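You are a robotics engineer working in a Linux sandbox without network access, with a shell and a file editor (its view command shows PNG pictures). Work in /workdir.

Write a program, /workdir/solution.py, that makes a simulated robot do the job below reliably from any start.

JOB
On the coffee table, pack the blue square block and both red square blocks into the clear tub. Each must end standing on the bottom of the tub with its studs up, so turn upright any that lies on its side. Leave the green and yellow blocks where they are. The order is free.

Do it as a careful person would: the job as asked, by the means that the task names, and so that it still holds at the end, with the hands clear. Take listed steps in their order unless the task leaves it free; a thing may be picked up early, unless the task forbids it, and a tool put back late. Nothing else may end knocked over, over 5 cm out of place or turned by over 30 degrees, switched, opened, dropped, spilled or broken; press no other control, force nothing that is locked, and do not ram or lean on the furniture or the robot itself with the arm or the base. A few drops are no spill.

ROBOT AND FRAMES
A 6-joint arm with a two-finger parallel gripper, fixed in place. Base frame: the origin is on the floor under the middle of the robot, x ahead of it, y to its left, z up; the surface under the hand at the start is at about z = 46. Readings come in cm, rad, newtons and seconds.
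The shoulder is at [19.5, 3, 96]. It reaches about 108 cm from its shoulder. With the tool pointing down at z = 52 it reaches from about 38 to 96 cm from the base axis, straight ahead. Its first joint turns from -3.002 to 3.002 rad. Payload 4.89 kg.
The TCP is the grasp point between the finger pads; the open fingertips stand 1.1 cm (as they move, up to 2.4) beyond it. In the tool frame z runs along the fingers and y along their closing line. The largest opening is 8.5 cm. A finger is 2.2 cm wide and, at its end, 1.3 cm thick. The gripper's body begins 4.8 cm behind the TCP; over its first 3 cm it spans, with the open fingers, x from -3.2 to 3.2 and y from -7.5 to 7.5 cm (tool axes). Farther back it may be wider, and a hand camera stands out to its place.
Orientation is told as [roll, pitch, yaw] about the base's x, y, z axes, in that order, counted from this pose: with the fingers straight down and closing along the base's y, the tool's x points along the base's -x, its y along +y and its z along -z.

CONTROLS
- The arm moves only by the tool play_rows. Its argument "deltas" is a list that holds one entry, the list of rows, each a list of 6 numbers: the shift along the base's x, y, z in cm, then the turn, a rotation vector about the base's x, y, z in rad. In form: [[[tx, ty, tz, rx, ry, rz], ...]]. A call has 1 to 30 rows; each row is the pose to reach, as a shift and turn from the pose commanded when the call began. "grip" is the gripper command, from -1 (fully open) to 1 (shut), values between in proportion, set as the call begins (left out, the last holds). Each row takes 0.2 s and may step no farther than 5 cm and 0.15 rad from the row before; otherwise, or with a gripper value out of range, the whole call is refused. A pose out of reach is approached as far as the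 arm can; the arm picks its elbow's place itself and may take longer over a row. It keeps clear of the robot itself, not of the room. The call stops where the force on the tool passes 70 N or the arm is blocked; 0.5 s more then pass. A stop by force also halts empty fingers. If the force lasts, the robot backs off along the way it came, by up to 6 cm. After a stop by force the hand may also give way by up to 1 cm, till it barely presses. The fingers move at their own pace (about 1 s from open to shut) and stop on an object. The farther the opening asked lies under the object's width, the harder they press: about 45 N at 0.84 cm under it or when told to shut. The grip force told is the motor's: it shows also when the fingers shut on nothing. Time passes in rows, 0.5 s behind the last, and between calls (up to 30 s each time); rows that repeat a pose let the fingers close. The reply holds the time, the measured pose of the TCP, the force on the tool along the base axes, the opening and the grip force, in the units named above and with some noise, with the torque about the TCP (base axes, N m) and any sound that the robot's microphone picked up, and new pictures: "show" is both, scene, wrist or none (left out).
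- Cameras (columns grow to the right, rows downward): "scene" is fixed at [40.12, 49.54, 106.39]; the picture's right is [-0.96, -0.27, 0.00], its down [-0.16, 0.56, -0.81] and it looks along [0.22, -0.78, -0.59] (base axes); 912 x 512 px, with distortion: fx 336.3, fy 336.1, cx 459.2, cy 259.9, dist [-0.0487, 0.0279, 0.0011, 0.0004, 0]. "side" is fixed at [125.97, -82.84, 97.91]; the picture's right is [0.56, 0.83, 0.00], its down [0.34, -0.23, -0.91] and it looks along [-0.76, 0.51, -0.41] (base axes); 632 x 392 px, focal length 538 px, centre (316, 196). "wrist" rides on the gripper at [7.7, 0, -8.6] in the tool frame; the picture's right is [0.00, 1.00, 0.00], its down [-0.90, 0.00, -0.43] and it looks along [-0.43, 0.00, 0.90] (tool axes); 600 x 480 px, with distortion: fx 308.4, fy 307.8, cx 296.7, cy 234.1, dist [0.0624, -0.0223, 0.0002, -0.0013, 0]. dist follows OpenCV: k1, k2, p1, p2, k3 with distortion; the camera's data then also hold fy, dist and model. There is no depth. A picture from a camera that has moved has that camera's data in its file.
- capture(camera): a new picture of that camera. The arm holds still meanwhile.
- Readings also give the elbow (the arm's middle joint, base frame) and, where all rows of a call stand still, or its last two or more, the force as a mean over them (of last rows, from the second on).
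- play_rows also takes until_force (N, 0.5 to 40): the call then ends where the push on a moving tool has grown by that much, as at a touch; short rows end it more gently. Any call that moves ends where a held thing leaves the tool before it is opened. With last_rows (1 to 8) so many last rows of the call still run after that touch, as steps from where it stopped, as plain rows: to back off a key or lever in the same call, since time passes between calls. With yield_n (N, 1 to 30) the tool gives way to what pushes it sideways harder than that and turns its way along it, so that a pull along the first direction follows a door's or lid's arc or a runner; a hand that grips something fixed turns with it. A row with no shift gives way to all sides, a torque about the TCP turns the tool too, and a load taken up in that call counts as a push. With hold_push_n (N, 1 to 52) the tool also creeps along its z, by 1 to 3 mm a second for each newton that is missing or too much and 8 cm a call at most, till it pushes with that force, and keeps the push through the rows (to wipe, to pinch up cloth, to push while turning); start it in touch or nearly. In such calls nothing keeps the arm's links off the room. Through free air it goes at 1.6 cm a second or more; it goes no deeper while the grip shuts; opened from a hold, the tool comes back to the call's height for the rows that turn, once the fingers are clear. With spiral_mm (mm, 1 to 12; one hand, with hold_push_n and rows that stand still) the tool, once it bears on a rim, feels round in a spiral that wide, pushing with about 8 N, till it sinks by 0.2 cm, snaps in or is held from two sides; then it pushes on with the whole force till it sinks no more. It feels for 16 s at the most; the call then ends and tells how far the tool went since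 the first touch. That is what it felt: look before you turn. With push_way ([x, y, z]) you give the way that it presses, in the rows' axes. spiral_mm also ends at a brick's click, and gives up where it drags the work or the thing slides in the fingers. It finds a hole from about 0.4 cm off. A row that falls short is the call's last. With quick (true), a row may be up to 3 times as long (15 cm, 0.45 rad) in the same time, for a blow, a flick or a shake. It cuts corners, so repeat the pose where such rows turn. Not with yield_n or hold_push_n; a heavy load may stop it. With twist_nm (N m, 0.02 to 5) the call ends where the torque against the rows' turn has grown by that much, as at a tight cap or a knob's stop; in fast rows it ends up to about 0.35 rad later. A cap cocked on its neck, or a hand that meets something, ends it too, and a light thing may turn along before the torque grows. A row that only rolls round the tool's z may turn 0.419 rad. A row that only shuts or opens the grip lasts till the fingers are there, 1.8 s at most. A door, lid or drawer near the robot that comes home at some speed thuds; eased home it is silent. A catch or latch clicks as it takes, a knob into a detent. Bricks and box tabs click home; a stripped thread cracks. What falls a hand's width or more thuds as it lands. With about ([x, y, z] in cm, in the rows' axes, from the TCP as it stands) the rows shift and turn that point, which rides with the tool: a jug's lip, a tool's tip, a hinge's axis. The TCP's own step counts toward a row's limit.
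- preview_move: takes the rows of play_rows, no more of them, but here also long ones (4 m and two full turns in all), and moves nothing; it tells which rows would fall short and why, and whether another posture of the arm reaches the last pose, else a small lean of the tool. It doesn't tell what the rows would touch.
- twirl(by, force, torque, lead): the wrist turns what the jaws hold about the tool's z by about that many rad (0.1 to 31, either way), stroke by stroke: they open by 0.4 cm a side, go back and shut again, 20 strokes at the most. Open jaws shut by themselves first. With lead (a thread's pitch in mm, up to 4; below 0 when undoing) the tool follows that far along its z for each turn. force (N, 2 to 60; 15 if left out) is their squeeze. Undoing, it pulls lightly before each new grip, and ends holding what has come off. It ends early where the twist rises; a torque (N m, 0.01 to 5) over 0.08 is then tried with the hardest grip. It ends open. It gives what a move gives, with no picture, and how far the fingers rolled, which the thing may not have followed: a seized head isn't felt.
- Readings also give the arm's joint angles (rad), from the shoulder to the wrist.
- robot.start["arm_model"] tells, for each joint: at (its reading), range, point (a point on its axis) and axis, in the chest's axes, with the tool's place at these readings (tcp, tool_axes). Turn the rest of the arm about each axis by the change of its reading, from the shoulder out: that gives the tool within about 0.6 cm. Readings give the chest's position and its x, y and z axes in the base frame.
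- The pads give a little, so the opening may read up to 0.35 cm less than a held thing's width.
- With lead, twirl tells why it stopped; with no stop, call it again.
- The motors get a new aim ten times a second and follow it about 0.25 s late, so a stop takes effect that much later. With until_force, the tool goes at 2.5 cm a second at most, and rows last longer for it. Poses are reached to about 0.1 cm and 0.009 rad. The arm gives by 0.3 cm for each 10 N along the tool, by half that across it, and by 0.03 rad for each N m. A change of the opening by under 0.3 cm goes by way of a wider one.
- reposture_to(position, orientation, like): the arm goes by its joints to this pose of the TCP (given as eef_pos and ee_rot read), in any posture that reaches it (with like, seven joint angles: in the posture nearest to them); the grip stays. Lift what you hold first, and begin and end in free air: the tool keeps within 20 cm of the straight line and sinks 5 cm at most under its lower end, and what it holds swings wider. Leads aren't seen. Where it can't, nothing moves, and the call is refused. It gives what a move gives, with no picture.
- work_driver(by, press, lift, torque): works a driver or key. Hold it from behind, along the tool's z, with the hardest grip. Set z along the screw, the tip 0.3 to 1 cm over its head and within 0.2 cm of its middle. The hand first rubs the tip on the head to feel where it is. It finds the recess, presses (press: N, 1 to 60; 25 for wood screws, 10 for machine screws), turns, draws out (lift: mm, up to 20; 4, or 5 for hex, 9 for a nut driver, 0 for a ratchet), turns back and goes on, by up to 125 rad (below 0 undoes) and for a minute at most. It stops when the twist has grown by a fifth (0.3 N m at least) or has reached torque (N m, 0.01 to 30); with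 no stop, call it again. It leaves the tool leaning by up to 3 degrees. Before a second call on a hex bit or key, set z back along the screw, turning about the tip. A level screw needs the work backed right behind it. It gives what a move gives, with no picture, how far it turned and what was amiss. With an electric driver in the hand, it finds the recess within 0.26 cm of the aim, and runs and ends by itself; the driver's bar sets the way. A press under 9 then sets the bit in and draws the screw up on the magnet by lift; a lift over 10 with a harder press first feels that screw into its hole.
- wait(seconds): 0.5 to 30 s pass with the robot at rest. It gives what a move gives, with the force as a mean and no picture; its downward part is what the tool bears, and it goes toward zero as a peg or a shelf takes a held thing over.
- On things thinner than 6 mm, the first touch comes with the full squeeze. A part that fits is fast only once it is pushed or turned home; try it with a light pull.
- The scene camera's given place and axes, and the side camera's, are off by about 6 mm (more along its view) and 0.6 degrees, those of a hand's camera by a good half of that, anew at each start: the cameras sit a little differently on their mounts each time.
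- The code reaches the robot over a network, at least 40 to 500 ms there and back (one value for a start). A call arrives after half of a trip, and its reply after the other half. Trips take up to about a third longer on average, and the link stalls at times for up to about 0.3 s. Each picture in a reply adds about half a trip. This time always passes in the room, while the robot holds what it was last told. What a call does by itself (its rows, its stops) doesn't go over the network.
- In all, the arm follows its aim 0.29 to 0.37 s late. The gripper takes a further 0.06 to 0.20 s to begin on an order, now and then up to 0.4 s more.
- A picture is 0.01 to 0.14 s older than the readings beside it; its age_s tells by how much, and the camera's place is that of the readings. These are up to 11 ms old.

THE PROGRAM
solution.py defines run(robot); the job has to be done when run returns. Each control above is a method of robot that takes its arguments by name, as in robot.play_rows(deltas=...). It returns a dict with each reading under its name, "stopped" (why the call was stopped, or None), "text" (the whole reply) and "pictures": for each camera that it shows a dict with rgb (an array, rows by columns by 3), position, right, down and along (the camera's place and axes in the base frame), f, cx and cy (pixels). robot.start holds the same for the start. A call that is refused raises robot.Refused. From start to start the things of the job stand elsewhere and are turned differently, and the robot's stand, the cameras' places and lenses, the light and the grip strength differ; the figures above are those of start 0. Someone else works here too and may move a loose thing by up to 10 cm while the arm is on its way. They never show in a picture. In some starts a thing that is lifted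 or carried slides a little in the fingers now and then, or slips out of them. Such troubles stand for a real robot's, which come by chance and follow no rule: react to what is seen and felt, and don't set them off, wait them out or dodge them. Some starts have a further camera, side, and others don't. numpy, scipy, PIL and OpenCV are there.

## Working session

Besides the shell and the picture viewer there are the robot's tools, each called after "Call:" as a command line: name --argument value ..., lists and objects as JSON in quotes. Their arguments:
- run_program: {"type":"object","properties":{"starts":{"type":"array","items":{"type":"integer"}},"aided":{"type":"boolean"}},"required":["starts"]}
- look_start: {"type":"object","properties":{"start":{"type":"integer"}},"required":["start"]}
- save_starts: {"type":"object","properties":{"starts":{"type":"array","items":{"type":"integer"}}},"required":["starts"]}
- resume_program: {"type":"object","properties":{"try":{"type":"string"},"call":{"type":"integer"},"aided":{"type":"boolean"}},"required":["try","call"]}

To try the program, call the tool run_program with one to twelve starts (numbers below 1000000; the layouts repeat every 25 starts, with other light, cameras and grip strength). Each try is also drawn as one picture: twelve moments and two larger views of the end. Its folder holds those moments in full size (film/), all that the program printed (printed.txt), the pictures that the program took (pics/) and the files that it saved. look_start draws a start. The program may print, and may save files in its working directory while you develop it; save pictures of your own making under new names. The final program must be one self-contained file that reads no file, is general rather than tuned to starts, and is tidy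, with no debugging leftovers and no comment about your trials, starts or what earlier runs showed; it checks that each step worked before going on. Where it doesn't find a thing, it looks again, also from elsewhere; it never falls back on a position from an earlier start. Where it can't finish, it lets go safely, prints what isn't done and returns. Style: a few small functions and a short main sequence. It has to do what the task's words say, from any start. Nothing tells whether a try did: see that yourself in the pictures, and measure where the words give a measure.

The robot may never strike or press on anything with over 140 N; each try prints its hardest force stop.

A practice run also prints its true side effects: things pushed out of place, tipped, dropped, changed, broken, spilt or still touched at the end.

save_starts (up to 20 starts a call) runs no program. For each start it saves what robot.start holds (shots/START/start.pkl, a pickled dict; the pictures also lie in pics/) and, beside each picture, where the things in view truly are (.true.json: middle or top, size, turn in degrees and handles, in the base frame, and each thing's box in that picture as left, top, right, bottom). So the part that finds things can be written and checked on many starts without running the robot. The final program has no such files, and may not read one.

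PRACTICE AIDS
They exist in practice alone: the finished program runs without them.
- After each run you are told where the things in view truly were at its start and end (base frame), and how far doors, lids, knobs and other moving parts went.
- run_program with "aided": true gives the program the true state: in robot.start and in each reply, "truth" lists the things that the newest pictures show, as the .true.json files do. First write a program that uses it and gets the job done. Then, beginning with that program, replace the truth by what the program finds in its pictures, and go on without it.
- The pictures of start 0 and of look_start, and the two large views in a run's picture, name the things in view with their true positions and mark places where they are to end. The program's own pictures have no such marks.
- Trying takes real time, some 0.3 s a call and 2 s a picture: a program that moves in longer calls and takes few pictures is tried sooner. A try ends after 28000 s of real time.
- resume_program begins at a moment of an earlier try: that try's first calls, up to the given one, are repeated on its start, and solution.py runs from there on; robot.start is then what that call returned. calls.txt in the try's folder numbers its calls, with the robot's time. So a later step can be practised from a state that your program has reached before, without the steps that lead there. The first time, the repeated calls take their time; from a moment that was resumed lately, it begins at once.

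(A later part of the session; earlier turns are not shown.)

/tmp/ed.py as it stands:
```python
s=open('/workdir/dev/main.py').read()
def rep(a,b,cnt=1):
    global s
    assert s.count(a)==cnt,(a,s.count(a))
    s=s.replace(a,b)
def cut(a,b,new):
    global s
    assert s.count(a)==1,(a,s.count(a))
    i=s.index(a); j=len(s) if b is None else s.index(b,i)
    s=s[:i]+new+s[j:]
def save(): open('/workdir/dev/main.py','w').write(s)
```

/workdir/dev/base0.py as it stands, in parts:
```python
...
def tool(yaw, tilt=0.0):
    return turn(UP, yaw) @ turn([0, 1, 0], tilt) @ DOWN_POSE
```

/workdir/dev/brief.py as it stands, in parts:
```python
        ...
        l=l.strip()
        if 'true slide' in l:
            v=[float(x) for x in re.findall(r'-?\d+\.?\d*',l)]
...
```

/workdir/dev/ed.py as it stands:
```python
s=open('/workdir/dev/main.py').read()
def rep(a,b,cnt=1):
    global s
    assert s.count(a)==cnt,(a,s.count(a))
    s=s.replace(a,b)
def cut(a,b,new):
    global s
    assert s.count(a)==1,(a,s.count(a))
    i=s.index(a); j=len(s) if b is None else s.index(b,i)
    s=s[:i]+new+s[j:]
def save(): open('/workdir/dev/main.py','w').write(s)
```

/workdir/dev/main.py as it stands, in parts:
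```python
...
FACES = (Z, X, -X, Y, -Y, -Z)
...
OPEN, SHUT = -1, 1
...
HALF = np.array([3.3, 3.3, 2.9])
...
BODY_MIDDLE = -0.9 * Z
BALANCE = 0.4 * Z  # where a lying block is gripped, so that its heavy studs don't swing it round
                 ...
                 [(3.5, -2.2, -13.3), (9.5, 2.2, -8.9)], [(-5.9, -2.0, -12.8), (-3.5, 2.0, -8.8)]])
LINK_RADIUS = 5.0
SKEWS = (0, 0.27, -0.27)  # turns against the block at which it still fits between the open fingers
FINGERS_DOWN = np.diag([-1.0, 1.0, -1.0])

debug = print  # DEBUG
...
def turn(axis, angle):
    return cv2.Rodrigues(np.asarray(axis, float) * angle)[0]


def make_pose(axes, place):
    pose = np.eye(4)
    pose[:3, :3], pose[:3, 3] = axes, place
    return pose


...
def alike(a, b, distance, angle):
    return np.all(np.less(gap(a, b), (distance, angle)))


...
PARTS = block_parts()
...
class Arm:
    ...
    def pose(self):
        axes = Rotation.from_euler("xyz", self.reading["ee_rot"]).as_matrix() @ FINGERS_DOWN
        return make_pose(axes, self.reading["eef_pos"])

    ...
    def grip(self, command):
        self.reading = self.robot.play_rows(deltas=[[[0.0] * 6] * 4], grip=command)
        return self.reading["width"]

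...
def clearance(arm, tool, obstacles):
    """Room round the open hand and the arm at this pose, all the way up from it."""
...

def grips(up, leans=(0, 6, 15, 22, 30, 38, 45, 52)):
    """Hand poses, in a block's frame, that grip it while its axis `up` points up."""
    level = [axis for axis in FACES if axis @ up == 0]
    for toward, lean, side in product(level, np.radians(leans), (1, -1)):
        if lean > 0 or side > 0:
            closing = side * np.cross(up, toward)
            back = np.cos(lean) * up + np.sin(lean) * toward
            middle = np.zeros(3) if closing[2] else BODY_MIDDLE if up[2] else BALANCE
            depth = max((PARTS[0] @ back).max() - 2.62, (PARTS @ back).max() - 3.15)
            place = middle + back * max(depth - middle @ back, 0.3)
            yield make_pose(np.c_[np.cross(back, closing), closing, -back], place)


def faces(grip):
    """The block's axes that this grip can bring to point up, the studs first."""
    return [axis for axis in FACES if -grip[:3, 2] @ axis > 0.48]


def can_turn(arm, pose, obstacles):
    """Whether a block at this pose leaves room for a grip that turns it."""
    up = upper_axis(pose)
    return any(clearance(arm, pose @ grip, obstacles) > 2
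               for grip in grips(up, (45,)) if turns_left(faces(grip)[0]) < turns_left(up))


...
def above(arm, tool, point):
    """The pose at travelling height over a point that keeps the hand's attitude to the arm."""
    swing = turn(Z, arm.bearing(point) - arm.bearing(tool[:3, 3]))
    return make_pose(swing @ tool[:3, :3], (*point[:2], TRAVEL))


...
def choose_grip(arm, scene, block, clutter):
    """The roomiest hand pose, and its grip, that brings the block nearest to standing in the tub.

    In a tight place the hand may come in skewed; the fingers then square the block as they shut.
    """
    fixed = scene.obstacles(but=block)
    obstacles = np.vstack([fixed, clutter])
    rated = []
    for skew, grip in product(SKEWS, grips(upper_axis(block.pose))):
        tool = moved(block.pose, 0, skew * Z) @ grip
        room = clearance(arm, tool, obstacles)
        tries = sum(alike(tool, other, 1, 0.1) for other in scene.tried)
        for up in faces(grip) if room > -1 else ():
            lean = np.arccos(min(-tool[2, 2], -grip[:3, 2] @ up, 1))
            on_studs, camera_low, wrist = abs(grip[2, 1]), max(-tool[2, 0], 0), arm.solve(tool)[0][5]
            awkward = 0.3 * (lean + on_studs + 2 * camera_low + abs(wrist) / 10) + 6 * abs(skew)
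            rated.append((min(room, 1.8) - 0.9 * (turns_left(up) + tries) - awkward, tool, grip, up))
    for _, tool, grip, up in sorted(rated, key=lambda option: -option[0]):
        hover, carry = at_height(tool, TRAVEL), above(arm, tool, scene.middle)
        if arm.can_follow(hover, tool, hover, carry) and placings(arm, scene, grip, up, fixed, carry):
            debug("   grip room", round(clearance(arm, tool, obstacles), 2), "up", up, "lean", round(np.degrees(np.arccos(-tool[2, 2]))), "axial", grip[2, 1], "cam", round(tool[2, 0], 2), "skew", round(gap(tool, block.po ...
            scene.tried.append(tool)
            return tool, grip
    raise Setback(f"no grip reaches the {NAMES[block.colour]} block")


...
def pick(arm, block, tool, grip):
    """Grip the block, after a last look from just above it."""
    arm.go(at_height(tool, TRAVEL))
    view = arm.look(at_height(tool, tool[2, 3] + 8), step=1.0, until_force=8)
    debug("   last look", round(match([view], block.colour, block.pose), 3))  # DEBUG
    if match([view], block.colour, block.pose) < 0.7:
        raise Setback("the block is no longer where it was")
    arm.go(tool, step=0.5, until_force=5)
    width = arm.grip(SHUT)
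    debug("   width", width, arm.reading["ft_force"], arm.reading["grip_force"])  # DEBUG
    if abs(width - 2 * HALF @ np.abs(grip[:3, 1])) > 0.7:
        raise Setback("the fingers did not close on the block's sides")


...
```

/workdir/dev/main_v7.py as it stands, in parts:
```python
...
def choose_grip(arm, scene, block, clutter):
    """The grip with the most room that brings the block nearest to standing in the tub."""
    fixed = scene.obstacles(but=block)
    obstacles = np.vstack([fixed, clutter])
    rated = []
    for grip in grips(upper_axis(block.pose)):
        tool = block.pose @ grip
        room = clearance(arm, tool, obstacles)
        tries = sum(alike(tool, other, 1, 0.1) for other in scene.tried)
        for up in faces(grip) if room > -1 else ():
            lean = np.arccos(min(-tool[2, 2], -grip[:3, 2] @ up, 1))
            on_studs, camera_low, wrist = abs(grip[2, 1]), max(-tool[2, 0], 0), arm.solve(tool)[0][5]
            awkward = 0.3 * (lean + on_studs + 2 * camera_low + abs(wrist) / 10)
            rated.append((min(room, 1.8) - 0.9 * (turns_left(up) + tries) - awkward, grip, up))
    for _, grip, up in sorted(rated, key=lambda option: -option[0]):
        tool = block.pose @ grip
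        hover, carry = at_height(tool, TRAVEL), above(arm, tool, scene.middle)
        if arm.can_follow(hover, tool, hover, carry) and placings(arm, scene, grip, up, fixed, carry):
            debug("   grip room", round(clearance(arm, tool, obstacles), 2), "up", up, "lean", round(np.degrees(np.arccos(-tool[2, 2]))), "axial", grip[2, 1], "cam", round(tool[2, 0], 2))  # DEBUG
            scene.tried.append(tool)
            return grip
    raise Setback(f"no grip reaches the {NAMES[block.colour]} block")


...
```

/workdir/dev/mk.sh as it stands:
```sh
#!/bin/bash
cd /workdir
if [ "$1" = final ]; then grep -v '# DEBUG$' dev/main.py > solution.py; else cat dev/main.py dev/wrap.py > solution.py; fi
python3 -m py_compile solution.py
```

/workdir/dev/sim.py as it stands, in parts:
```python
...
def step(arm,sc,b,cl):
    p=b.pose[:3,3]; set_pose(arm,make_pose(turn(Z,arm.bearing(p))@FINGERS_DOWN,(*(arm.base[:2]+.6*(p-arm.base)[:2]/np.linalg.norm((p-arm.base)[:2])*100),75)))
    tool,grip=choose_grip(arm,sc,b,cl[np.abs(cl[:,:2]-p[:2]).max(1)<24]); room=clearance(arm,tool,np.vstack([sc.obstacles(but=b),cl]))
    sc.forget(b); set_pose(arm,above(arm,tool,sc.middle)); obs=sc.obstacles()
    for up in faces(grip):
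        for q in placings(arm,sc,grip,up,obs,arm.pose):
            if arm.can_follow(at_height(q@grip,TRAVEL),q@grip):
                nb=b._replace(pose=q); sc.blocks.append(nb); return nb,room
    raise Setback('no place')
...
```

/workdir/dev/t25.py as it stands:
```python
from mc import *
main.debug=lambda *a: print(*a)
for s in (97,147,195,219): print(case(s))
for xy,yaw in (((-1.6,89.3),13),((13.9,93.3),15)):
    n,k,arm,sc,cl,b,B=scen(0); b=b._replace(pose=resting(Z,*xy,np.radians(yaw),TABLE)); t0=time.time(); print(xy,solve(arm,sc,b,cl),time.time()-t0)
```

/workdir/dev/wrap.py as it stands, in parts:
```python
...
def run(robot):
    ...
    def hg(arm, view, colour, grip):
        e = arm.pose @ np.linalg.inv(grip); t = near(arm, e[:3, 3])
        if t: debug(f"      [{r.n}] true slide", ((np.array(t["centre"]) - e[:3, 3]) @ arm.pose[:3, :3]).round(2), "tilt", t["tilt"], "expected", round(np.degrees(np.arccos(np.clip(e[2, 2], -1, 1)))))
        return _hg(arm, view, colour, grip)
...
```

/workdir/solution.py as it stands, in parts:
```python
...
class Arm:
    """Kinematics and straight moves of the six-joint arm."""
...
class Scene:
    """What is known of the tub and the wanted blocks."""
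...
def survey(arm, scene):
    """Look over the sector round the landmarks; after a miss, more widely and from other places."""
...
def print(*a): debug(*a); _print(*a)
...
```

```bash
cd /workdir; cp dev/main_v7.py dev/main.py; cat > /tmp/e5.py <<'EOF'
exec(open('/workdir/dev/ed.py').read())
rep('''LINK_RADIUS = 5.0
''','''LINK_RADIUS = 5.0
LEANS = (0, 6, 15, 22, 30, 38, 45, 52)  # degrees of the fingers from the vertical
SKEWS = (0, 15, -15)  # degrees against the block's sides at which it still fits between the fingers
''')
cut('def grips(up,','def faces(grip)','''def grips(up, leans=LEANS, skews=SKEWS):
    """Hand poses, in a block's frame, that grip it while its axis `up` points up."""
    level = [axis for axis in FACES if axis @ up == 0]
    for toward, lean, side, skew in product(level, np.radians(leans), (1, -1), np.radians(skews)):
        if lean > 0 or side > 0:
            closing = side * np.cross(up, toward)
            middle = np.zeros(3) if closing[2] else BODY_MIDDLE if up[2] else BALANCE
            closing, back = [closing, np.cos(lean) * up + np.sin(lean) * toward] @ turn(up, skew)
            depth = max((PARTS[0] @ back).max() - 2.62, (PARTS @ back).max() - 3.15)
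            place = middle + back * max(depth - middle @ back, 0.3)
            yield make_pose(np.c_[np.cross(back, closing), closing, -back], place)


''')
rep("for grip in grips(up, (45,)) if","for grip in grips(up, [45], [0]) if")
rep('''        tries = sum(alike(tool, other, 1, 0.1) for other in scene.tried)
''','''        tries = sum(alike(tool, other, 1, 0.1) for other in scene.tried)
        skewed = np.abs(grip[:3, 1]).max() < 0.99
''')
rep("abs(wrist) / 10)\n","abs(wrist) / 10) + 1.8 * skewed\n")
rep('''round(tool[2, 0], 2))  # DEBUG''','''round(tool[2, 0], 2), "skew", np.abs(grip[:3, 1]).max() < 0.99)  # DEBUG''')
rep('''    width = arm.grip(SHUT)
''','''    width, spans = arm.grip(SHUT), 2 * HALF * np.abs(grip[:3, 1])
''')
rep('''    if abs(width - 2 * HALF @ np.abs(grip[:3, 1])) > 0.7:
''','''    if not spans.max() - 0.7 < width < min(spans.sum() + 0.7, 7.8):
''')
save()
s=open('/workdir/dev/sim.py').read()
rep("tool,grip=choose_grip(","grip=choose_grip("); rep("clearance(arm,tool,","clearance(arm,b.pose@grip,"); rep("above(arm,tool,","above(arm,b.pose@grip,")
open('/workdir/dev/sim.py','w').write(s)
EOF
python3 /tmp/e5.py; cd dev; python3 t25.py; python3 - <<'EOF'
import main, main_v7, numpy as np
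for up in main.FACES:
    a=list(main_v7.grips(up)); b=list(main.grips(up,(0,15,30,38,45,52),[0])); assert np.allclose(a,b)
    for g in main.grips(up): assert np.allclose(g[:3,:3].T@g[:3,:3],np.eye(3)) and abs(g[:3,1]@up)<1e-9 and np.linalg.det(g[:3,:3])>0
print('ok')
EOF
cd ..; dev/mk.sh; sed -i 's/^SKEWS = (0, 15, -15)/SKEWS = (15, -15)/' solution.py; grep -n "^SKEWS" solution.py
```

```text
   grip room 2.07 up [0. 0. 1.] lean 22 axial 0.0 cam -0.37 skew False
(97, 8, 0, True, [(0, 2.1)], [99.9, -10.1], 94)
   grip room 2.34 up [0. 0. 1.] lean 22 axial 0.0 cam 0.37 skew False
(147, 8, 0, True, [(0, 2.3)], [100.1, -11.4], 95)
   grip room 2.02 up [0. 0. 1.] lean 22 axial 0.0 cam -0.37 skew False
(195, 8, 0, True, [(0, 2.0)], [100.0, -10.0], 95)
   grip room 2.14 up [0. 0. 1.] lean 22 axial 0.0 cam -0.37 skew False
(219, 8, 0, True, [(0, 2.1)], [100.3, -9.7], 95)
   grip room -0.6 up [0. 0. 1.] lean 6 axial 0.0 cam 0.1 skew False
(-1.6, 89.3) (True, [(0, -0.6)]) 1.2154865264892578
   grip room 0.76 up [0. 0. 1.] lean 15 axial 0.0 cam 0.26 skew False
(13.9, 93.3) (True, [(0, 0.8)]) 1.197995662689209
ok
38:SKEWS = (15, -15)  # degrees against the block's sides at which it still fits between the fingers
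```

Call:
run_program --starts '[171,133,10,24]' --aided true

```text
start 171: the program ran to its end; ended at 263 s after 100 calls; force stops 0; side effects: none; picture: runs/019_start171/film.png
truly, at the start (base frame, cm): square block middle [31.7, 86.0, 49.3], turned -152.0 degrees; tub top [-1.5, 52.5, 46.4], turned -134.0 degrees; square block middle [43.9, 67.0, 49.3], turned 159.0 degrees; square block middle [5.4, 92.9, 48.9], turned 14.0 degrees; table tub middle [-1.5, 52.5, 53.1], turned -134.0 degrees
truly, at the end (base frame, cm): square block middle [2.6, 35.4, 49.3], turned -135.0 degrees; tub top [-1.5, 52.5, 46.4], turned -134.0 degrees; square block middle [9.9, 53.5, 49.3], turned -67.0 degrees; square block middle [-12.6, 62.6, 49.3], turned 56.0 degrees; one-stud block middle [29.8, 69.3, 52.9], turned 177.0 degrees; two-stud block middle [22.1, 72.0, 48.9], turned -154.0 degrees; table tub middle [-1.5, 52.5, 53.1], turned -134.0 degrees; one-stud block middle [16.3, 72.1, 47.6], turned -160.0 degrees; two-stud block middle [28.2, 69.4, 48.9], turned 177.0 degrees; square block middle [21.4, 87.0, 48.9], turned -149.0 degrees
truly, parts that move: grey notebook cover turns from 0 (shut) to 178 (open) degrees: -0 at the start, -0 to -0 on the way, -0 at the end
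All three blocks stand in the tub, studs up.
real 324 cpu 28

start 133: the program ran to its end; ended at 279 s after 105 calls; force stops 0; side effects: none; picture: runs/019_start133/film.png
truly, at the start (base frame, cm): square block middle [86.0, -31.7, 49.3], turned 118.0 degrees; tub top [56.6, 8.5, 46.4], turned -49.0 degrees; square block middle [67.0, -43.9, 49.3], turned 69.0 degrees; square block middle [93.8, -11.4, 48.9], turned 154.0 degrees; one-stud block middle [72.1, -16.3, 47.6], turned 110.0 degrees; table tub middle [56.6, 8.5, 53.1], turned -49.0 degrees; two-stud block middle [72.0, -22.1, 48.9], turned 116.0 degrees; one-stud block middle [69.3, -29.8, 52.9], turned 87.0 degrees; two-stud block middle [69.4, -28.2, 48.9], turned 87.0 degrees; square block middle [87.0, -21.4, 48.9], turned 121.0 degrees
truly, at the end (base frame, cm): square block middle [39.1, 5.9, 49.3], turned 130.0 degrees; tub top [56.6, 8.5, 46.4], turned -49.0 degrees; square block middle [51.2, -7.7, 49.3], turned 152.0 degrees; square block middle [67.8, 18.7, 49.3], turned 129.0 degrees; table tub middle [56.6, 8.5, 53.1], turned -49.0 degrees; one-stud block middle [72.1, -16.3, 47.6], turned 110.0 degrees; two-stud block middle [72.0, -22.1, 48.9], turned 116.0 degrees; one-stud block middle [69.3, -29.8, 52.9], turned 87.0 degrees; two-stud block middle [69.4, -28.2, 48.9], turned 87.0 degrees; square block middle [87.0, -21.4, 48.9], turned 121.0 degrees
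truly, parts that move: grey notebook cover turns from 0 (shut) to 178 (open) degrees: -0 at the start, -0 to -0 on the way, -0 at the end
All three blocks stand in the tub, studs up.
real 343 cpu 30

start 10: the program ran to its end; ended at 283 s after 101 calls; force stops 0; side effects: none; picture: runs/019_start10/film.png
truly, at the start (base frame, cm): square block middle [74.1, -13.0, 49.3], turned -152.0 degrees; tub top [42.6, -47.7, 46.4], turned -138.0 degrees; square block middle [86.4, -32.0, 49.3], turned 159.0 degrees; square block middle [51.9, -2.1, 48.9], turned -52.0 degrees; table tub middle [42.6, -47.7, 53.1], turned -138.0 degrees
truly, at the end (base frame, cm): square block middle [25.4, -42.3, 49.3], turned 131.0 degrees; tub top [42.6, -47.7, 46.4], turned -138.0 degrees; square block middle [35.8, -53.5, 49.3], turned 133.0 degrees; square block middle [52.4, -58.7, 49.3], turned -43.0 degrees; table tub middle [42.6, -47.7, 53.1], turned -138.0 degrees
truly, parts that move: white magazine cover turns from 0 (shut) to 178 (open) degrees: -0 at the start, -0 to -0 on the way, -0 at the end; grey notebook cover turns from 0 (shut) to 178 (open) degrees: -0 at the start, -0 to -0 on the way, -0 at the end
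All three blocks stand in the tub, studs up.
real 336 cpu 28

start 24: the program ran to its end; ended at 274 s after 104 calls; force stops 0; side effects: none; picture: runs/019_start24/film.png
truly, at the start (base frame, cm): square block middle [74.1, -13.0, 49.3], turned -152.0 degrees; tub top [42.6, -47.7, 46.4], turned -138.0 degrees; square block middle [86.4, -32.0, 49.3], turned 159.0 degrees; square block middle [60.6, 9.3, 48.9], turned -16.0 degrees; table tub middle [42.6, -47.7, 53.1], turned -138.0 degrees
truly, at the end (base frame, cm): square block middle [25.9, -42.3, 49.3], turned 132.0 degrees; tub top [42.6, -47.7, 46.4], turned -138.0 degrees; square block middle [36.3, -53.4, 49.3], turned 133.0 degrees; square block middle [52.7, -58.1, 49.3], turned -41.0 degrees; table tub middle [42.6, -47.7, 53.1], turned -138.0 degrees
truly, parts that move: white magazine cover turns from 0 (shut) to 178 (open) degrees: -0 at the start, -0 to -0 on the way, -0 at the end; grey notebook cover turns from 0 (shut) to 178 (open) degrees: -0 at the start, -0 to -0 on the way, -0 at the end
All three blocks stand in the tub, studs up.
real 342 cpu 29
```

```bash
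cd /workdir; for d in runs/019_*; do echo == $d; grep -E "grip room|width|Looking|true slide|touch" $d/debug.txt | sed -E 's/ +/ /g; s/grip room/\nG/; s/axial.*skew/sk/; s/true slide//; s/expected/e/; s/(width [0-9.]+).*/\1/; s/(touch \S+ \S+).*/\1/' | cut -c1-70 | tr '\n' ' ' | sed 's/ G /\nG /g'; echo; done; cd dev; time OMP_NUM_THREADS=1 timeout 560 python3 sim.py 0 100
```

```text
== runs/019_start10
 
G 5.1 up [0. 0. 1.] lean 0 sk True  width 7.18  [18]  [-0.08 -0.02 0.07] tilt 0 e 0  [20]  [-0.07 -0.05 0.07] tilt 0 e 0  touch True 0.11  
G 3.21 up [0. 0. 1.] lean 45 sk True  width 6.93  [36]  [ 0.08 -0.1 0.24] tilt 90 e 90  [38]  [ 0.07 -0.09 0.24] tilt 3 e 0  touch True 0.33  
G 2.19 up [0. 0. 1.] lean 45 sk True  width 6.97  [55]  [0.17 0.11 0.25] tilt 90 e 90  [57]  [0.17 0.16 0.24] tilt 3 e 0  touch True 0.45 
== runs/019_start133
 
G 2.23 up [0. 0. 1.] lean 0 sk True  width 7.31  [21]  [ 0.15 -0.01 -0.01] tilt 0 e 0  [23]  [ 0.19 -0.08 -0.01] tilt 0 e 0  touch True 0.0  
G 3.35 up [0. 0. 1.] lean 45 sk True  width 7.02  [39]  [-0.21 -0.17 0.06] tilt 90 e 90  [41]  [-0.25 -0.09 0.05] tilt 3 e 0  touch True 0.03  
G 4.09 up [0. 0. 1.] lean 45 sk True  width 7.08  [59]  [ 0.19 -0.1 0.21] tilt 90 e 90  [61]  [ 0.18 -0.08 0.21] tilt 1 e 0  touch True 0.32 
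== runs/019_start171
 
G 4.08 up [0. 0. 1.] lean 15 sk True  width 6.87  [17]  [-0.23 -0.05 0.02] tilt 1 e 0  [19]  [-0.17 -0.02 0.02] tilt 0 e 0  touch True 0.13  
G 3.23 up [0. 0. 1.] lean 45 sk True  width 6.96  [36]  [ 0.16 -0.12 0.12] tilt 90 e 90  [38]  [ 0.11 -0.16 0.14] tilt 3 e 0  touch True 0.33  
G 1.49 up [0. 0. 1.] lean 52 sk True  width 6.96  [55]  [ 0.13 -0.04 0.23] tilt 90 e 90  [57]  [ 0.18 -0.13 0.2 ] tilt 3 e 0  touch True 0.39 
== runs/019_start24
 
G 5.1 up [0. 0. 1.] lean 0 sk True  width 7.01  [20]  [0.23 0.01 0.24] tilt 0 e 1  [22]  [0.17 0.02 0.26] tilt 0 e 0  touch True 0.24  
G 3.13 up [0. 0. 1.] lean 45 sk True  width 6.91  [39]  [ 0.2 -0.14 0.3 ] tilt 90 e 90  [41]  [ 0.17 -0.14 0.33] tilt 3 e 0  touch True 0.52  
G 1.93 up [0. 0. 1.] lean 45 sk True  width 6.87  [58]  [0.18 0.14 0.26] tilt 90 e 90  [60]  [0.19 0.17 0.27] tilt 4 e 0  touch True 0.51 
table 0 8 / 8 steps 1.0 tight 0 time 2
table 1 24 / 24 steps 1.8 tight 0 time 8
table 2 13 / 14 steps 2.5 tight 0 time 12
tub 1 32 / 32 steps 1.6 tight 1 time 8
tub 2 22 / 22 steps 2.3 tight 0 time 9
13 13 table 2 2 [94.0, -33.0] False ['no grip '] 0
real	6m13.820s
user	12m1.977s
sys	0m0.395s
```

```bash
cd /workdir; dev/mk.sh final; awk 'length > 110 {print FILENAME": "FNR": "length}' solution.py; grep -n "debug\|DEBUG\|truth\|open(" solution.py; python3 - <<'EOF'
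import ast,re
src=open('/workdir/solution.py').read(); t=ast.parse(src)
names=[n.id for n in ast.walk(t) if isinstance(n,ast.Name) and isinstance(n.ctx,ast.Load)]+[n.attr for n in ast.walk(t) if isinstance(n,ast.Attribute) and isinstance(n.ctx,ast.Load)]
for f in ast.walk(t):
    if isinstance(f,(ast.FunctionDef,ast.ClassDef)):
        if f.name not in names and not f.name.startswith('__'): print('unused def',f.name)
    if isinstance(f,ast.FunctionDef):
        st={n.id for n in ast.walk(f) if isinstance(n,ast.Name) and isinstance(n.ctx,ast.Store)}|{a.arg for a in f.args.args}
        ld={n.id for n in ast.walk(f) if isinstance(n,ast.Name) and isinstance(n.ctx,ast.Load)}
        if st-ld-{'_','self'}: print(f.name,st-ld-{'_','self'})
        if f.end_lineno-f.lineno>26: print('long',f.name,f.end_lineno-f.lineno+1)
for n in t.body:
    if isinstance(n,ast.Assign):
        for x in ast.walk(n.targets[0]):
            if isinstance(x,ast.Name) and x.id not in names: print('unused',x.id)
EOF
sed -n 1,48p solution.py; sed -n '/^def grips/,/^def can_turn/p;/^def choose_grip/,$p' solution.py
```

```text
long find_tub 29
unused def run
"""Pack the blue and the two red square blocks into the clear tub, studs up.

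The hand camera finds the tub and the blocks by fitting their known shapes to views from
several sides. A lying block is gripped with the hand leaning one way and set down with the
hand leaning the other way, which stands it up. Where reach or room forbids that, it is first
laid in the tub and turned there. Lengths are in cm; poses are 4x4 matrices in the base frame.
"""
from collections import namedtuple
from itertools import product

import cv2
import numpy as np
from scipy.optimize import minimize
from scipy.spatial.transform import Rotation

X, Y, Z = np.eye(3)
FACES = (Z, X, -X, Y, -Y, -Z)
TABLE, TUB_FLOOR, TRAVEL = 46.0, 46.4, 70.0
BACKGROUND, RED, BLUE, GREEN, YELLOW, HIDDEN = range(6)
WANTED = {BLUE: 1, RED: 2}
NAMES = {BLUE: "blue", RED: "red"}
OPEN, SHUT = -1, 1
ROUNDS, WIDENINGS = 36, 5

# A block's frame lies in its middle, with z towards the studs.
HALF = np.array([3.3, 3.3, 2.9])
BODY_TOP = 1.1
BODY_MIDDLE = -0.9 * Z
BALANCE = 0.4 * Z  # where a lying block is gripped, so that its heavy studs don't swing it round
# The tub's pale outlines (rim, edge of the floor, rib): half width, half length, corner, height.
TUB_LINES = [(21.0, 27.0, 3.5, 59.7), (18.1, 24.0, 2.0, 46.6), (13.1, 18.0, 3.0, 46.6)]
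# Boxes round the open hand in the tool frame: fingers, knuckles, palm, body, camera, plug.
HAND = np.array([[(-1.1, -5.55, -2.7), (1.1, 5.55, 1.5)], [(-2.0, -7.7, -10.3), (2.0, 7.7, -2.9)],
                 [(-3.2, -3.9, -8.0), (3.2, 3.9, -4.8)], [(-3.9, -3.9, -16.0), (3.9, 3.9, -8.0)],
                 [(3.5, -2.2, -13.3), (9.5, 2.2, -8.9)], [(-5.9, -2.0, -12.8), (-3.5, 2.0, -8.8)]])
LINK_RADIUS = 5.0
LEANS = (0, 6, 15, 22, 30, 38, 45, 52)  # degrees of the fingers from the vertical
SKEWS = (0, 15, -15)  # degrees against the block's sides at which it still fits between the fingers
FINGERS_DOWN = np.diag([-1.0, 1.0, -1.0])

Block = namedtuple("Block", "colour pose match shift")


class Setback(Exception):
    """A step did not work out; the scene has to be looked at afresh."""


# ---------------------------------------------------------------- geometry
def grips(up, leans=LEANS, skews=SKEWS):
    """Hand poses, in a block's frame, that grip it while its axis `up` points up."""
    level = [axis for axis in FACES if axis @ up == 0]
    for toward, lean, side, skew in product(level, np.radians(leans), (1, -1), np.radians(skews)):
        if lean > 0 or side > 0:
            closing = side * np.cross(up, toward)
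            middle = np.zeros(3) if closing[2] else BODY_MIDDLE if up[2] else BALANCE
            closing, back = [closing, np.cos(lean) * up + np.sin(lean) * toward] @ turn(up, skew)
            depth = max((PARTS[0] @ back).max() - 2.62, (PARTS @ back).max() - 3.15)
            place = middle + back * max(depth - middle @ back, 0.3)
            yield make_pose(np.c_[np.cross(back, closing), closing, -back], place)


def faces(grip):
    """The block's axes that this grip can bring to point up, the studs first."""
    return [axis for axis in FACES if -grip[:3, 2] @ axis > 0.48]


def can_turn(arm, pose, obstacles):
def choose_grip(arm, scene, block, clutter):
    """The grip with the most room that brings the block nearest to standing in the tub."""
    fixed = scene.obstacles(but=block)
    obstacles = np.vstack([fixed, clutter])
    rated = []
    for grip in grips(upper_axis(block.pose)):
        tool = block.pose @ grip
        room = clearance(arm, tool, obstacles)
        tries = sum(alike(tool, other, 1, 0.1) for other in scene.tried)
        skewed = np.abs(grip[:3, 1]).max() < 0.99
        for up in faces(grip) if room > -1 else ():
            lean = np.arccos(min(-tool[2, 2], -grip[:3, 2] @ up, 1))
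            on_studs, camera_low, wrist = abs(grip[2, 1]), max(-tool[2, 0], 0), arm.solve(tool)[0][5]
            awkward = 0.3 * (lean + on_studs + 2 * camera_low + abs(wrist) / 10) + 1.8 * skewed
            rated.append((min(room, 1.8) - 0.9 * (turns_left(up) + tries) - awkward, grip, up))
    for _, grip, up in sorted(rated, key=lambda option: -option[0]):
        tool = block.pose @ grip
        hover, carry = at_height(tool, TRAVEL), above(arm, tool, scene.middle)
        if arm.can_follow(hover, tool, hover, carry) and placings(arm, scene, grip, up, fixed, carry):
            scene.tried.append(tool)
            return grip
    raise Setback(f"no grip reaches the {NAMES[block.colour]} block")


# ---------------------------------------------------------------- handling

def pick(arm, block, grip):
    """Grip the block, after a last look from just above it."""
    tool = block.pose @ grip
    arm.go(at_height(tool, TRAVEL))
    view = arm.look(at_height(tool, tool[2, 3] + 8), step=1.0, until_force=8)
    if match([view], block.colour, block.pose) < 0.7:
        raise Setback("the block is no longer where it was")
    arm.go(tool, step=0.5, until_force=5)
    width, spans = arm.grip(SHUT), 2 * HALF * np.abs(grip[:3, 1])
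    if not spans.max() - 0.7 < width < min(spans.sum() + 0.7, 7.8):
        raise Setback("the fingers did not close on the block's sides")


def held_grip(arm, view, colour, grip):
    """The grip as the view shows it now, since the block may slide between the fingers."""
    tool, held = arm.pose, np.linalg.inv(grip)
    if arm.reading["width"] < 2:
        raise Setback("the block has left the fingers")
    if match([view], colour, tool @ held) > 0.9:
        return grip
    score = agreement([view], colour, tool[:3, 3], hidden=0.3)

    def slid(p):
        return moved(held, p[:3], p[3] * Y)

    def rate(p):
        return score(tool @ slid(p)) - 0.7 * abs(p[3])

    fits = [refine(rate, (0, 0, 0, swing), (0.7, 0.2, 0.7, 0.15)) for swing in np.radians(range(-90, 91, 30))]
    now = slid(max(fits, key=lambda fit: fit[1])[0])
    changed = not alike(now, held, 1.2, 0.2) and match([view], colour, tool @ now) > 0.8
    return np.linalg.inv(now) if changed else grip


def set_down(arm, colour, grip, goal):
    """Lower the held block by touch and let go; False if it hangs askew or something is in the way."""
    tool, level = goal @ grip, True
    arm.go(at_height(tool, TRAVEL), step=3.0)
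    if not arm.move(at_height(tool, tool[2, 3] + 3), step=1.0, until_force=8, show="wrist"):
        now = held_grip(arm, arm.view(), colour, grip)
        tool, level = at_height(tool, (goal @ now)[2, 3]), gap(now, grip)[1] < 0.35
        if level:
            arm.move(at_height(tool, tool[2, 3] - 1.5), step=0.25, until_force=3)
    if not arm.holding():
        raise Setback("the block has left the fingers")
    if not level or arm.pose[2, 3] > tool[2, 3] + 2.5:
        arm.rise()
        return False
    arm.grip(OPEN)
    arm.go(at_height(arm.pose, arm.pose[2, 3] + 5), step=1.0)
    return True


def place(arm, scene, block, grip):
    """Turn the held block over the tub and set it down there; failing that, put it back."""
    blocked = []
    for _ in range(4):
        view = arm.look(above(arm, arm.pose, scene.middle), step=3.0)
        grip = held_grip(arm, view, block.colour, grip)
        if not alike(find_tub([view], scene.tub), scene.tub, 1, 0.04):
            scene.tub = find_tub(look_around(arm, scene.middle, 42), scene.tub)
        obstacles = np.vstack([scene.obstacles(), *blocked])
        options = (pose for up in faces(grip) for pose in placings(arm, scene, grip, up, obstacles, arm.pose))
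        goal = next((p for p in options if arm.can_follow(at_height(p @ grip, TRAVEL), p @ grip)), None)
        if goal is None:
            break
        if set_down(arm, block.colour, grip, goal):
            return goal
        blocked.append(to_world(goal, np.vstack(PARTS)))
    set_down(arm, block.colour, grip, block.pose)
    raise Setback("there was no room in the tub")


def advance(arm, scene, block):
    """Bring one block a step nearer to standing in the tub."""
    site = block.pose[:3, 3]
    views = look_around(arm, site, 32)
    scene.update(views, site, 16)
    block = next((b for b in scene.blocks if np.linalg.norm(b.pose[:3, 3] - site) < 4), None)
    if block is None or scene.packed(block):
        return
    if len(views) > 2 and block.match > 0.88:
        arm.mount += block.shift
    clutter = find_clutter(views, site)
    grip = choose_grip(arm, scene, block, clutter)
    pick(arm, block, grip)
    scene.forget(block)
    arm.go(*route(arm, scene, grip, clutter), step=3.5)
    goal = place(arm, scene, block, grip)
    view = arm.look(at_height(arm.pose, arm.pose[2, 3] + 3))
    if match([view], block.colour, goal) < 0.7:
        raise Setback("the block did not stay where it was set down")
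    scene.blocks.append(block._replace(pose=goal))


def all_packed(arm, scene):
    """Look into the tub from all sides to see whether the job is done."""
    scene.update(look_around(arm, scene.middle, 42), scene.middle, 28)
    return not scene.unpacked()


def let_go(arm):
    """Open the hand and lift it clear; a block still in it is first lowered till it rests."""
    if arm.holding():
        arm.shift_height(TABLE + 2, step=0.5, until_force=3)
    arm.grip(OPEN)
    arm.shift_height(max(arm.pose[2, 3], TRAVEL), step=2.0)


def run(robot):
    arm = Arm(robot)
    scene, setbacks = Scene(arm.pose[:3, 3]), 0
    for _ in range(ROUNDS):
        try:
            if not scene.complete():
                survey(arm, scene)
            todo = scene.todo()
            if todo:
                advance(arm, scene, todo[setbacks // 3 % len(todo)])
            elif scene.complete() and all_packed(arm, scene):
                print("All three blocks stand in the tub, studs up.")
                return
            elif scene.misses > WIDENINGS:
                break
        except (Setback, robot.Refused) as setback:
            print("Looking again:", setback)
            setbacks += 1
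            let_go(arm)
    print("Not seen standing in the tub:", ", ".join(scene.unpacked()))
```

```bash
cd /workdir; dev/mk.sh; cat >> solution.py <<'EOF'

def _run(robot):
    arm = Arm(robot); scene = Scene(arm.pose[:3, 3]); scene.misses = 5
    survey(arm, scene)
    print([(b.colour, b.pose[:3, 3].round(1).tolist(), round(float(b.match), 2)) for b in scene.blocks], scene.tub[:2, 3].round(1))
EOF
```

```text
(no output)
```

Call:
run_program --starts '[71,96,133,10]' --aided true

```text
start 71: the program ran to its end; ended at 45 s after 31 calls; force stops 0; side effects: none; picture: runs/020_start71/film.png
truly, at the start (base frame, cm): square block middle [31.7, 86.0, 49.3], turned -152.0 degrees; tub top [-1.5, 52.5, 46.4], turned -134.0 degrees; square block middle [43.9, 67.0, 49.3], turned 159.0 degrees; square block middle [5.4, 92.9, 48.9], turned 14.0 degrees; table tub middle [-1.5, 52.5, 53.1], turned -134.0 degrees
truly, at the end (base frame, cm): square block middle [31.7, 86.0, 49.3], turned -152.0 degrees; tub top [-1.5, 52.5, 46.4], turned -134.0 degrees; square block middle [43.9, 67.0, 49.3], turned 159.0 degrees; square block middle [5.4, 92.9, 48.9], turned 14.0 degrees
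[(2, [31.8, 86.8, 49.3], 0.96), (1, [44.2, 67.6, 49.3], 0.96), (1, [5.1, 93.4, 48.9], 0.93)] [-1.7 52.8]
real 125 cpu 13

start 96: the program ran to its end; ended at 62 s after 37 calls; force stops 0; side effects: none; picture: runs/020_start96/film.png
truly, at the start (base frame, cm): square block middle [31.7, 86.0, 49.3], turned -152.0 degrees; tub top [-1.5, 52.5, 46.4], turned -134.0 degrees; square block middle [43.9, 67.0, 49.3], turned 159.0 degrees; square block middle [5.4, 92.9, 48.9], turned 15.0 degrees; square block middle [47.2, 42.8, 48.9], turned -141.0 degrees; one-stud block middle [29.8, 69.3, 52.9], turned 177.0 degrees; two-stud block middle [28.2, 69.4, 48.9], turned 177.0 degrees; two-stud block middle [22.1, 72.1, 48.9], turned -154.0 degrees; one-stud block middle [16.3, 72.1, 47.6], turned -160.0 degrees; grey notebook cover middle [65.3, 39.1, 46.9], turned to -0.0 degrees (shut 0.0, open 178.0); notebook middle [65.3, 39.1, 46.4], turned -166.0 degrees; table tub middle [-1.5, 52.5, 53.1], turned -134.0 degrees; eraser middle [66.8, 32.6, 47.7], turned -173.0 degrees
truly, at the end (base frame, cm): square block middle [31.7, 86.0, 49.3], turned -152.0 degrees; tub top [-1.5, 52.5, 46.4], turned -134.0 degrees; square block middle [43.9, 67.0, 49.3], turned 159.0 degrees; square block middle [5.4, 92.9, 48.9], turned 15.0 degrees
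truly, parts that move: grey notebook cover turns from 0 (shut) to 178 (open) degrees: -0 at the start, -0 to -0 on the way, -0 at the end
[(2, [31.7, 85.7, 49.3], 0.96), (1, [44.0, 66.6, 49.3], 0.94), (1, [5.6, 92.5, 48.9], 0.93)] [-0.9 52.3]
real 168 cpu 18

start 133: the program ran to its end; ended at 56 s after 37 calls; force stops 0; side effects: none; picture: runs/020_start133/film.png
truly, at the start (base frame, cm): square block middle [86.0, -31.7, 49.3], turned 118.0 degrees; tub top [56.6, 8.5, 46.4], turned -49.0 degrees; square block middle [67.0, -43.9, 49.3], turned 69.0 degrees; square block middle [93.8, -11.4, 48.9], turned 154.0 degrees; one-stud block middle [72.1, -16.3, 47.6], turned 110.0 degrees; table tub middle [56.6, 8.5, 53.1], turned -49.0 degrees; two-stud block middle [72.0, -22.1, 48.9], turned 116.0 degrees; one-stud block middle [69.3, -29.8, 52.9], turned 87.0 degrees; two-stud block middle [69.4, -28.2, 48.9], turned 87.0 degrees; square block middle [87.0, -21.4, 48.9], turned 121.0 degrees
truly, at the end (base frame, cm): square block middle [86.0, -31.7, 49.3], turned 118.0 degrees; tub top [56.6, 8.5, 46.4], turned -49.0 degrees; square block middle [67.0, -43.9, 49.3], turned 69.0 degrees; square block middle [93.8, -11.4, 48.9], turned 154.0 degrees
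[(2, [86.8, -31.7, 49.3], 0.94), (1, [67.3, -44.5, 49.3], 0.95), (1, [94.5, -11.4, 48.9], 0.92)] [56.6  8.9]
real 160 cpu 18

start 10: the program ran to its end; ended at 49 s after 31 calls; force stops 0; side effects: none; picture: runs/020_start10/film.png
truly, at the start (base frame, cm): square block middle [74.1, -13.0, 49.3], turned -152.0 degrees; tub top [42.6, -47.7, 46.4], turned -138.0 degrees; square block middle [86.4, -32.0, 49.3], turned 159.0 degrees; square block middle [51.9, -2.1, 48.9], turned -52.0 degrees; table tub middle [42.6, -47.7, 53.1], turned -138.0 degrees
truly, at the end (base frame, cm): square block middle [74.1, -13.0, 49.3], turned -152.0 degrees; tub top [42.6, -47.7, 46.4], turned -138.0 degrees; square block middle [86.4, -32.0, 49.3], turned 159.0 degrees; square block middle [51.9, -2.1, 48.9], turned -52.0 degrees
[(2, [73.9, -13.2, 49.3], 0.97), (1, [51.7, -2.3, 48.9], 0.97), (1, [86.2, -32.1, 49.3], 0.95)] [ 42.3 -47.3]
real 134 cpu 15
```

```bash
cd /workdir; cat dev/mk.sh; dev/mk.sh final; grep -n "debug\|DEBUG\|truth\|_run" solution.py; wc solution.py; diff dev/main.py solution.py | head
```

```text
#!/bin/bash
cd /workdir
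if [ "$1" = final ]; then grep -v '# DEBUG$' dev/main.py > solution.py; else cat dev/main.py dev/wrap.py > solution.py; fi
python3 -m py_compile solution.py
  867  5081 40192 solution.py
41d40
< debug = print  # DEBUG
436d434
<     debug("   fit", NAMES[colour], pose[:3, 3].round(2), pose[:3, 2].round(2), round(match(views, colour, pose, shift), 3), shift.round(2), "margin", round(value - sorted(f[0] for f in fits if f[1][:3, 2] @ max(fits, key=lambda f: f[0])[1][:3, 2] < 0.8)[-1], 1), "free", round(propped - value, 1), change[2:5].round(2))  # DEBUG
479d476
<     debug("   tub", place[:2].round(2), round(np.degrees(place[2]), 1), round(value), seen, known is not None and round(rate(known)))  # DEBUG
619d615
<     debug("   survey", round(np.degrees(middle)), len(views), "of", len(stations), "misses", scene.misses)  # DEBUG
713d708
<             debug("   route", lift, share, gate.round())  # DEBUG
```

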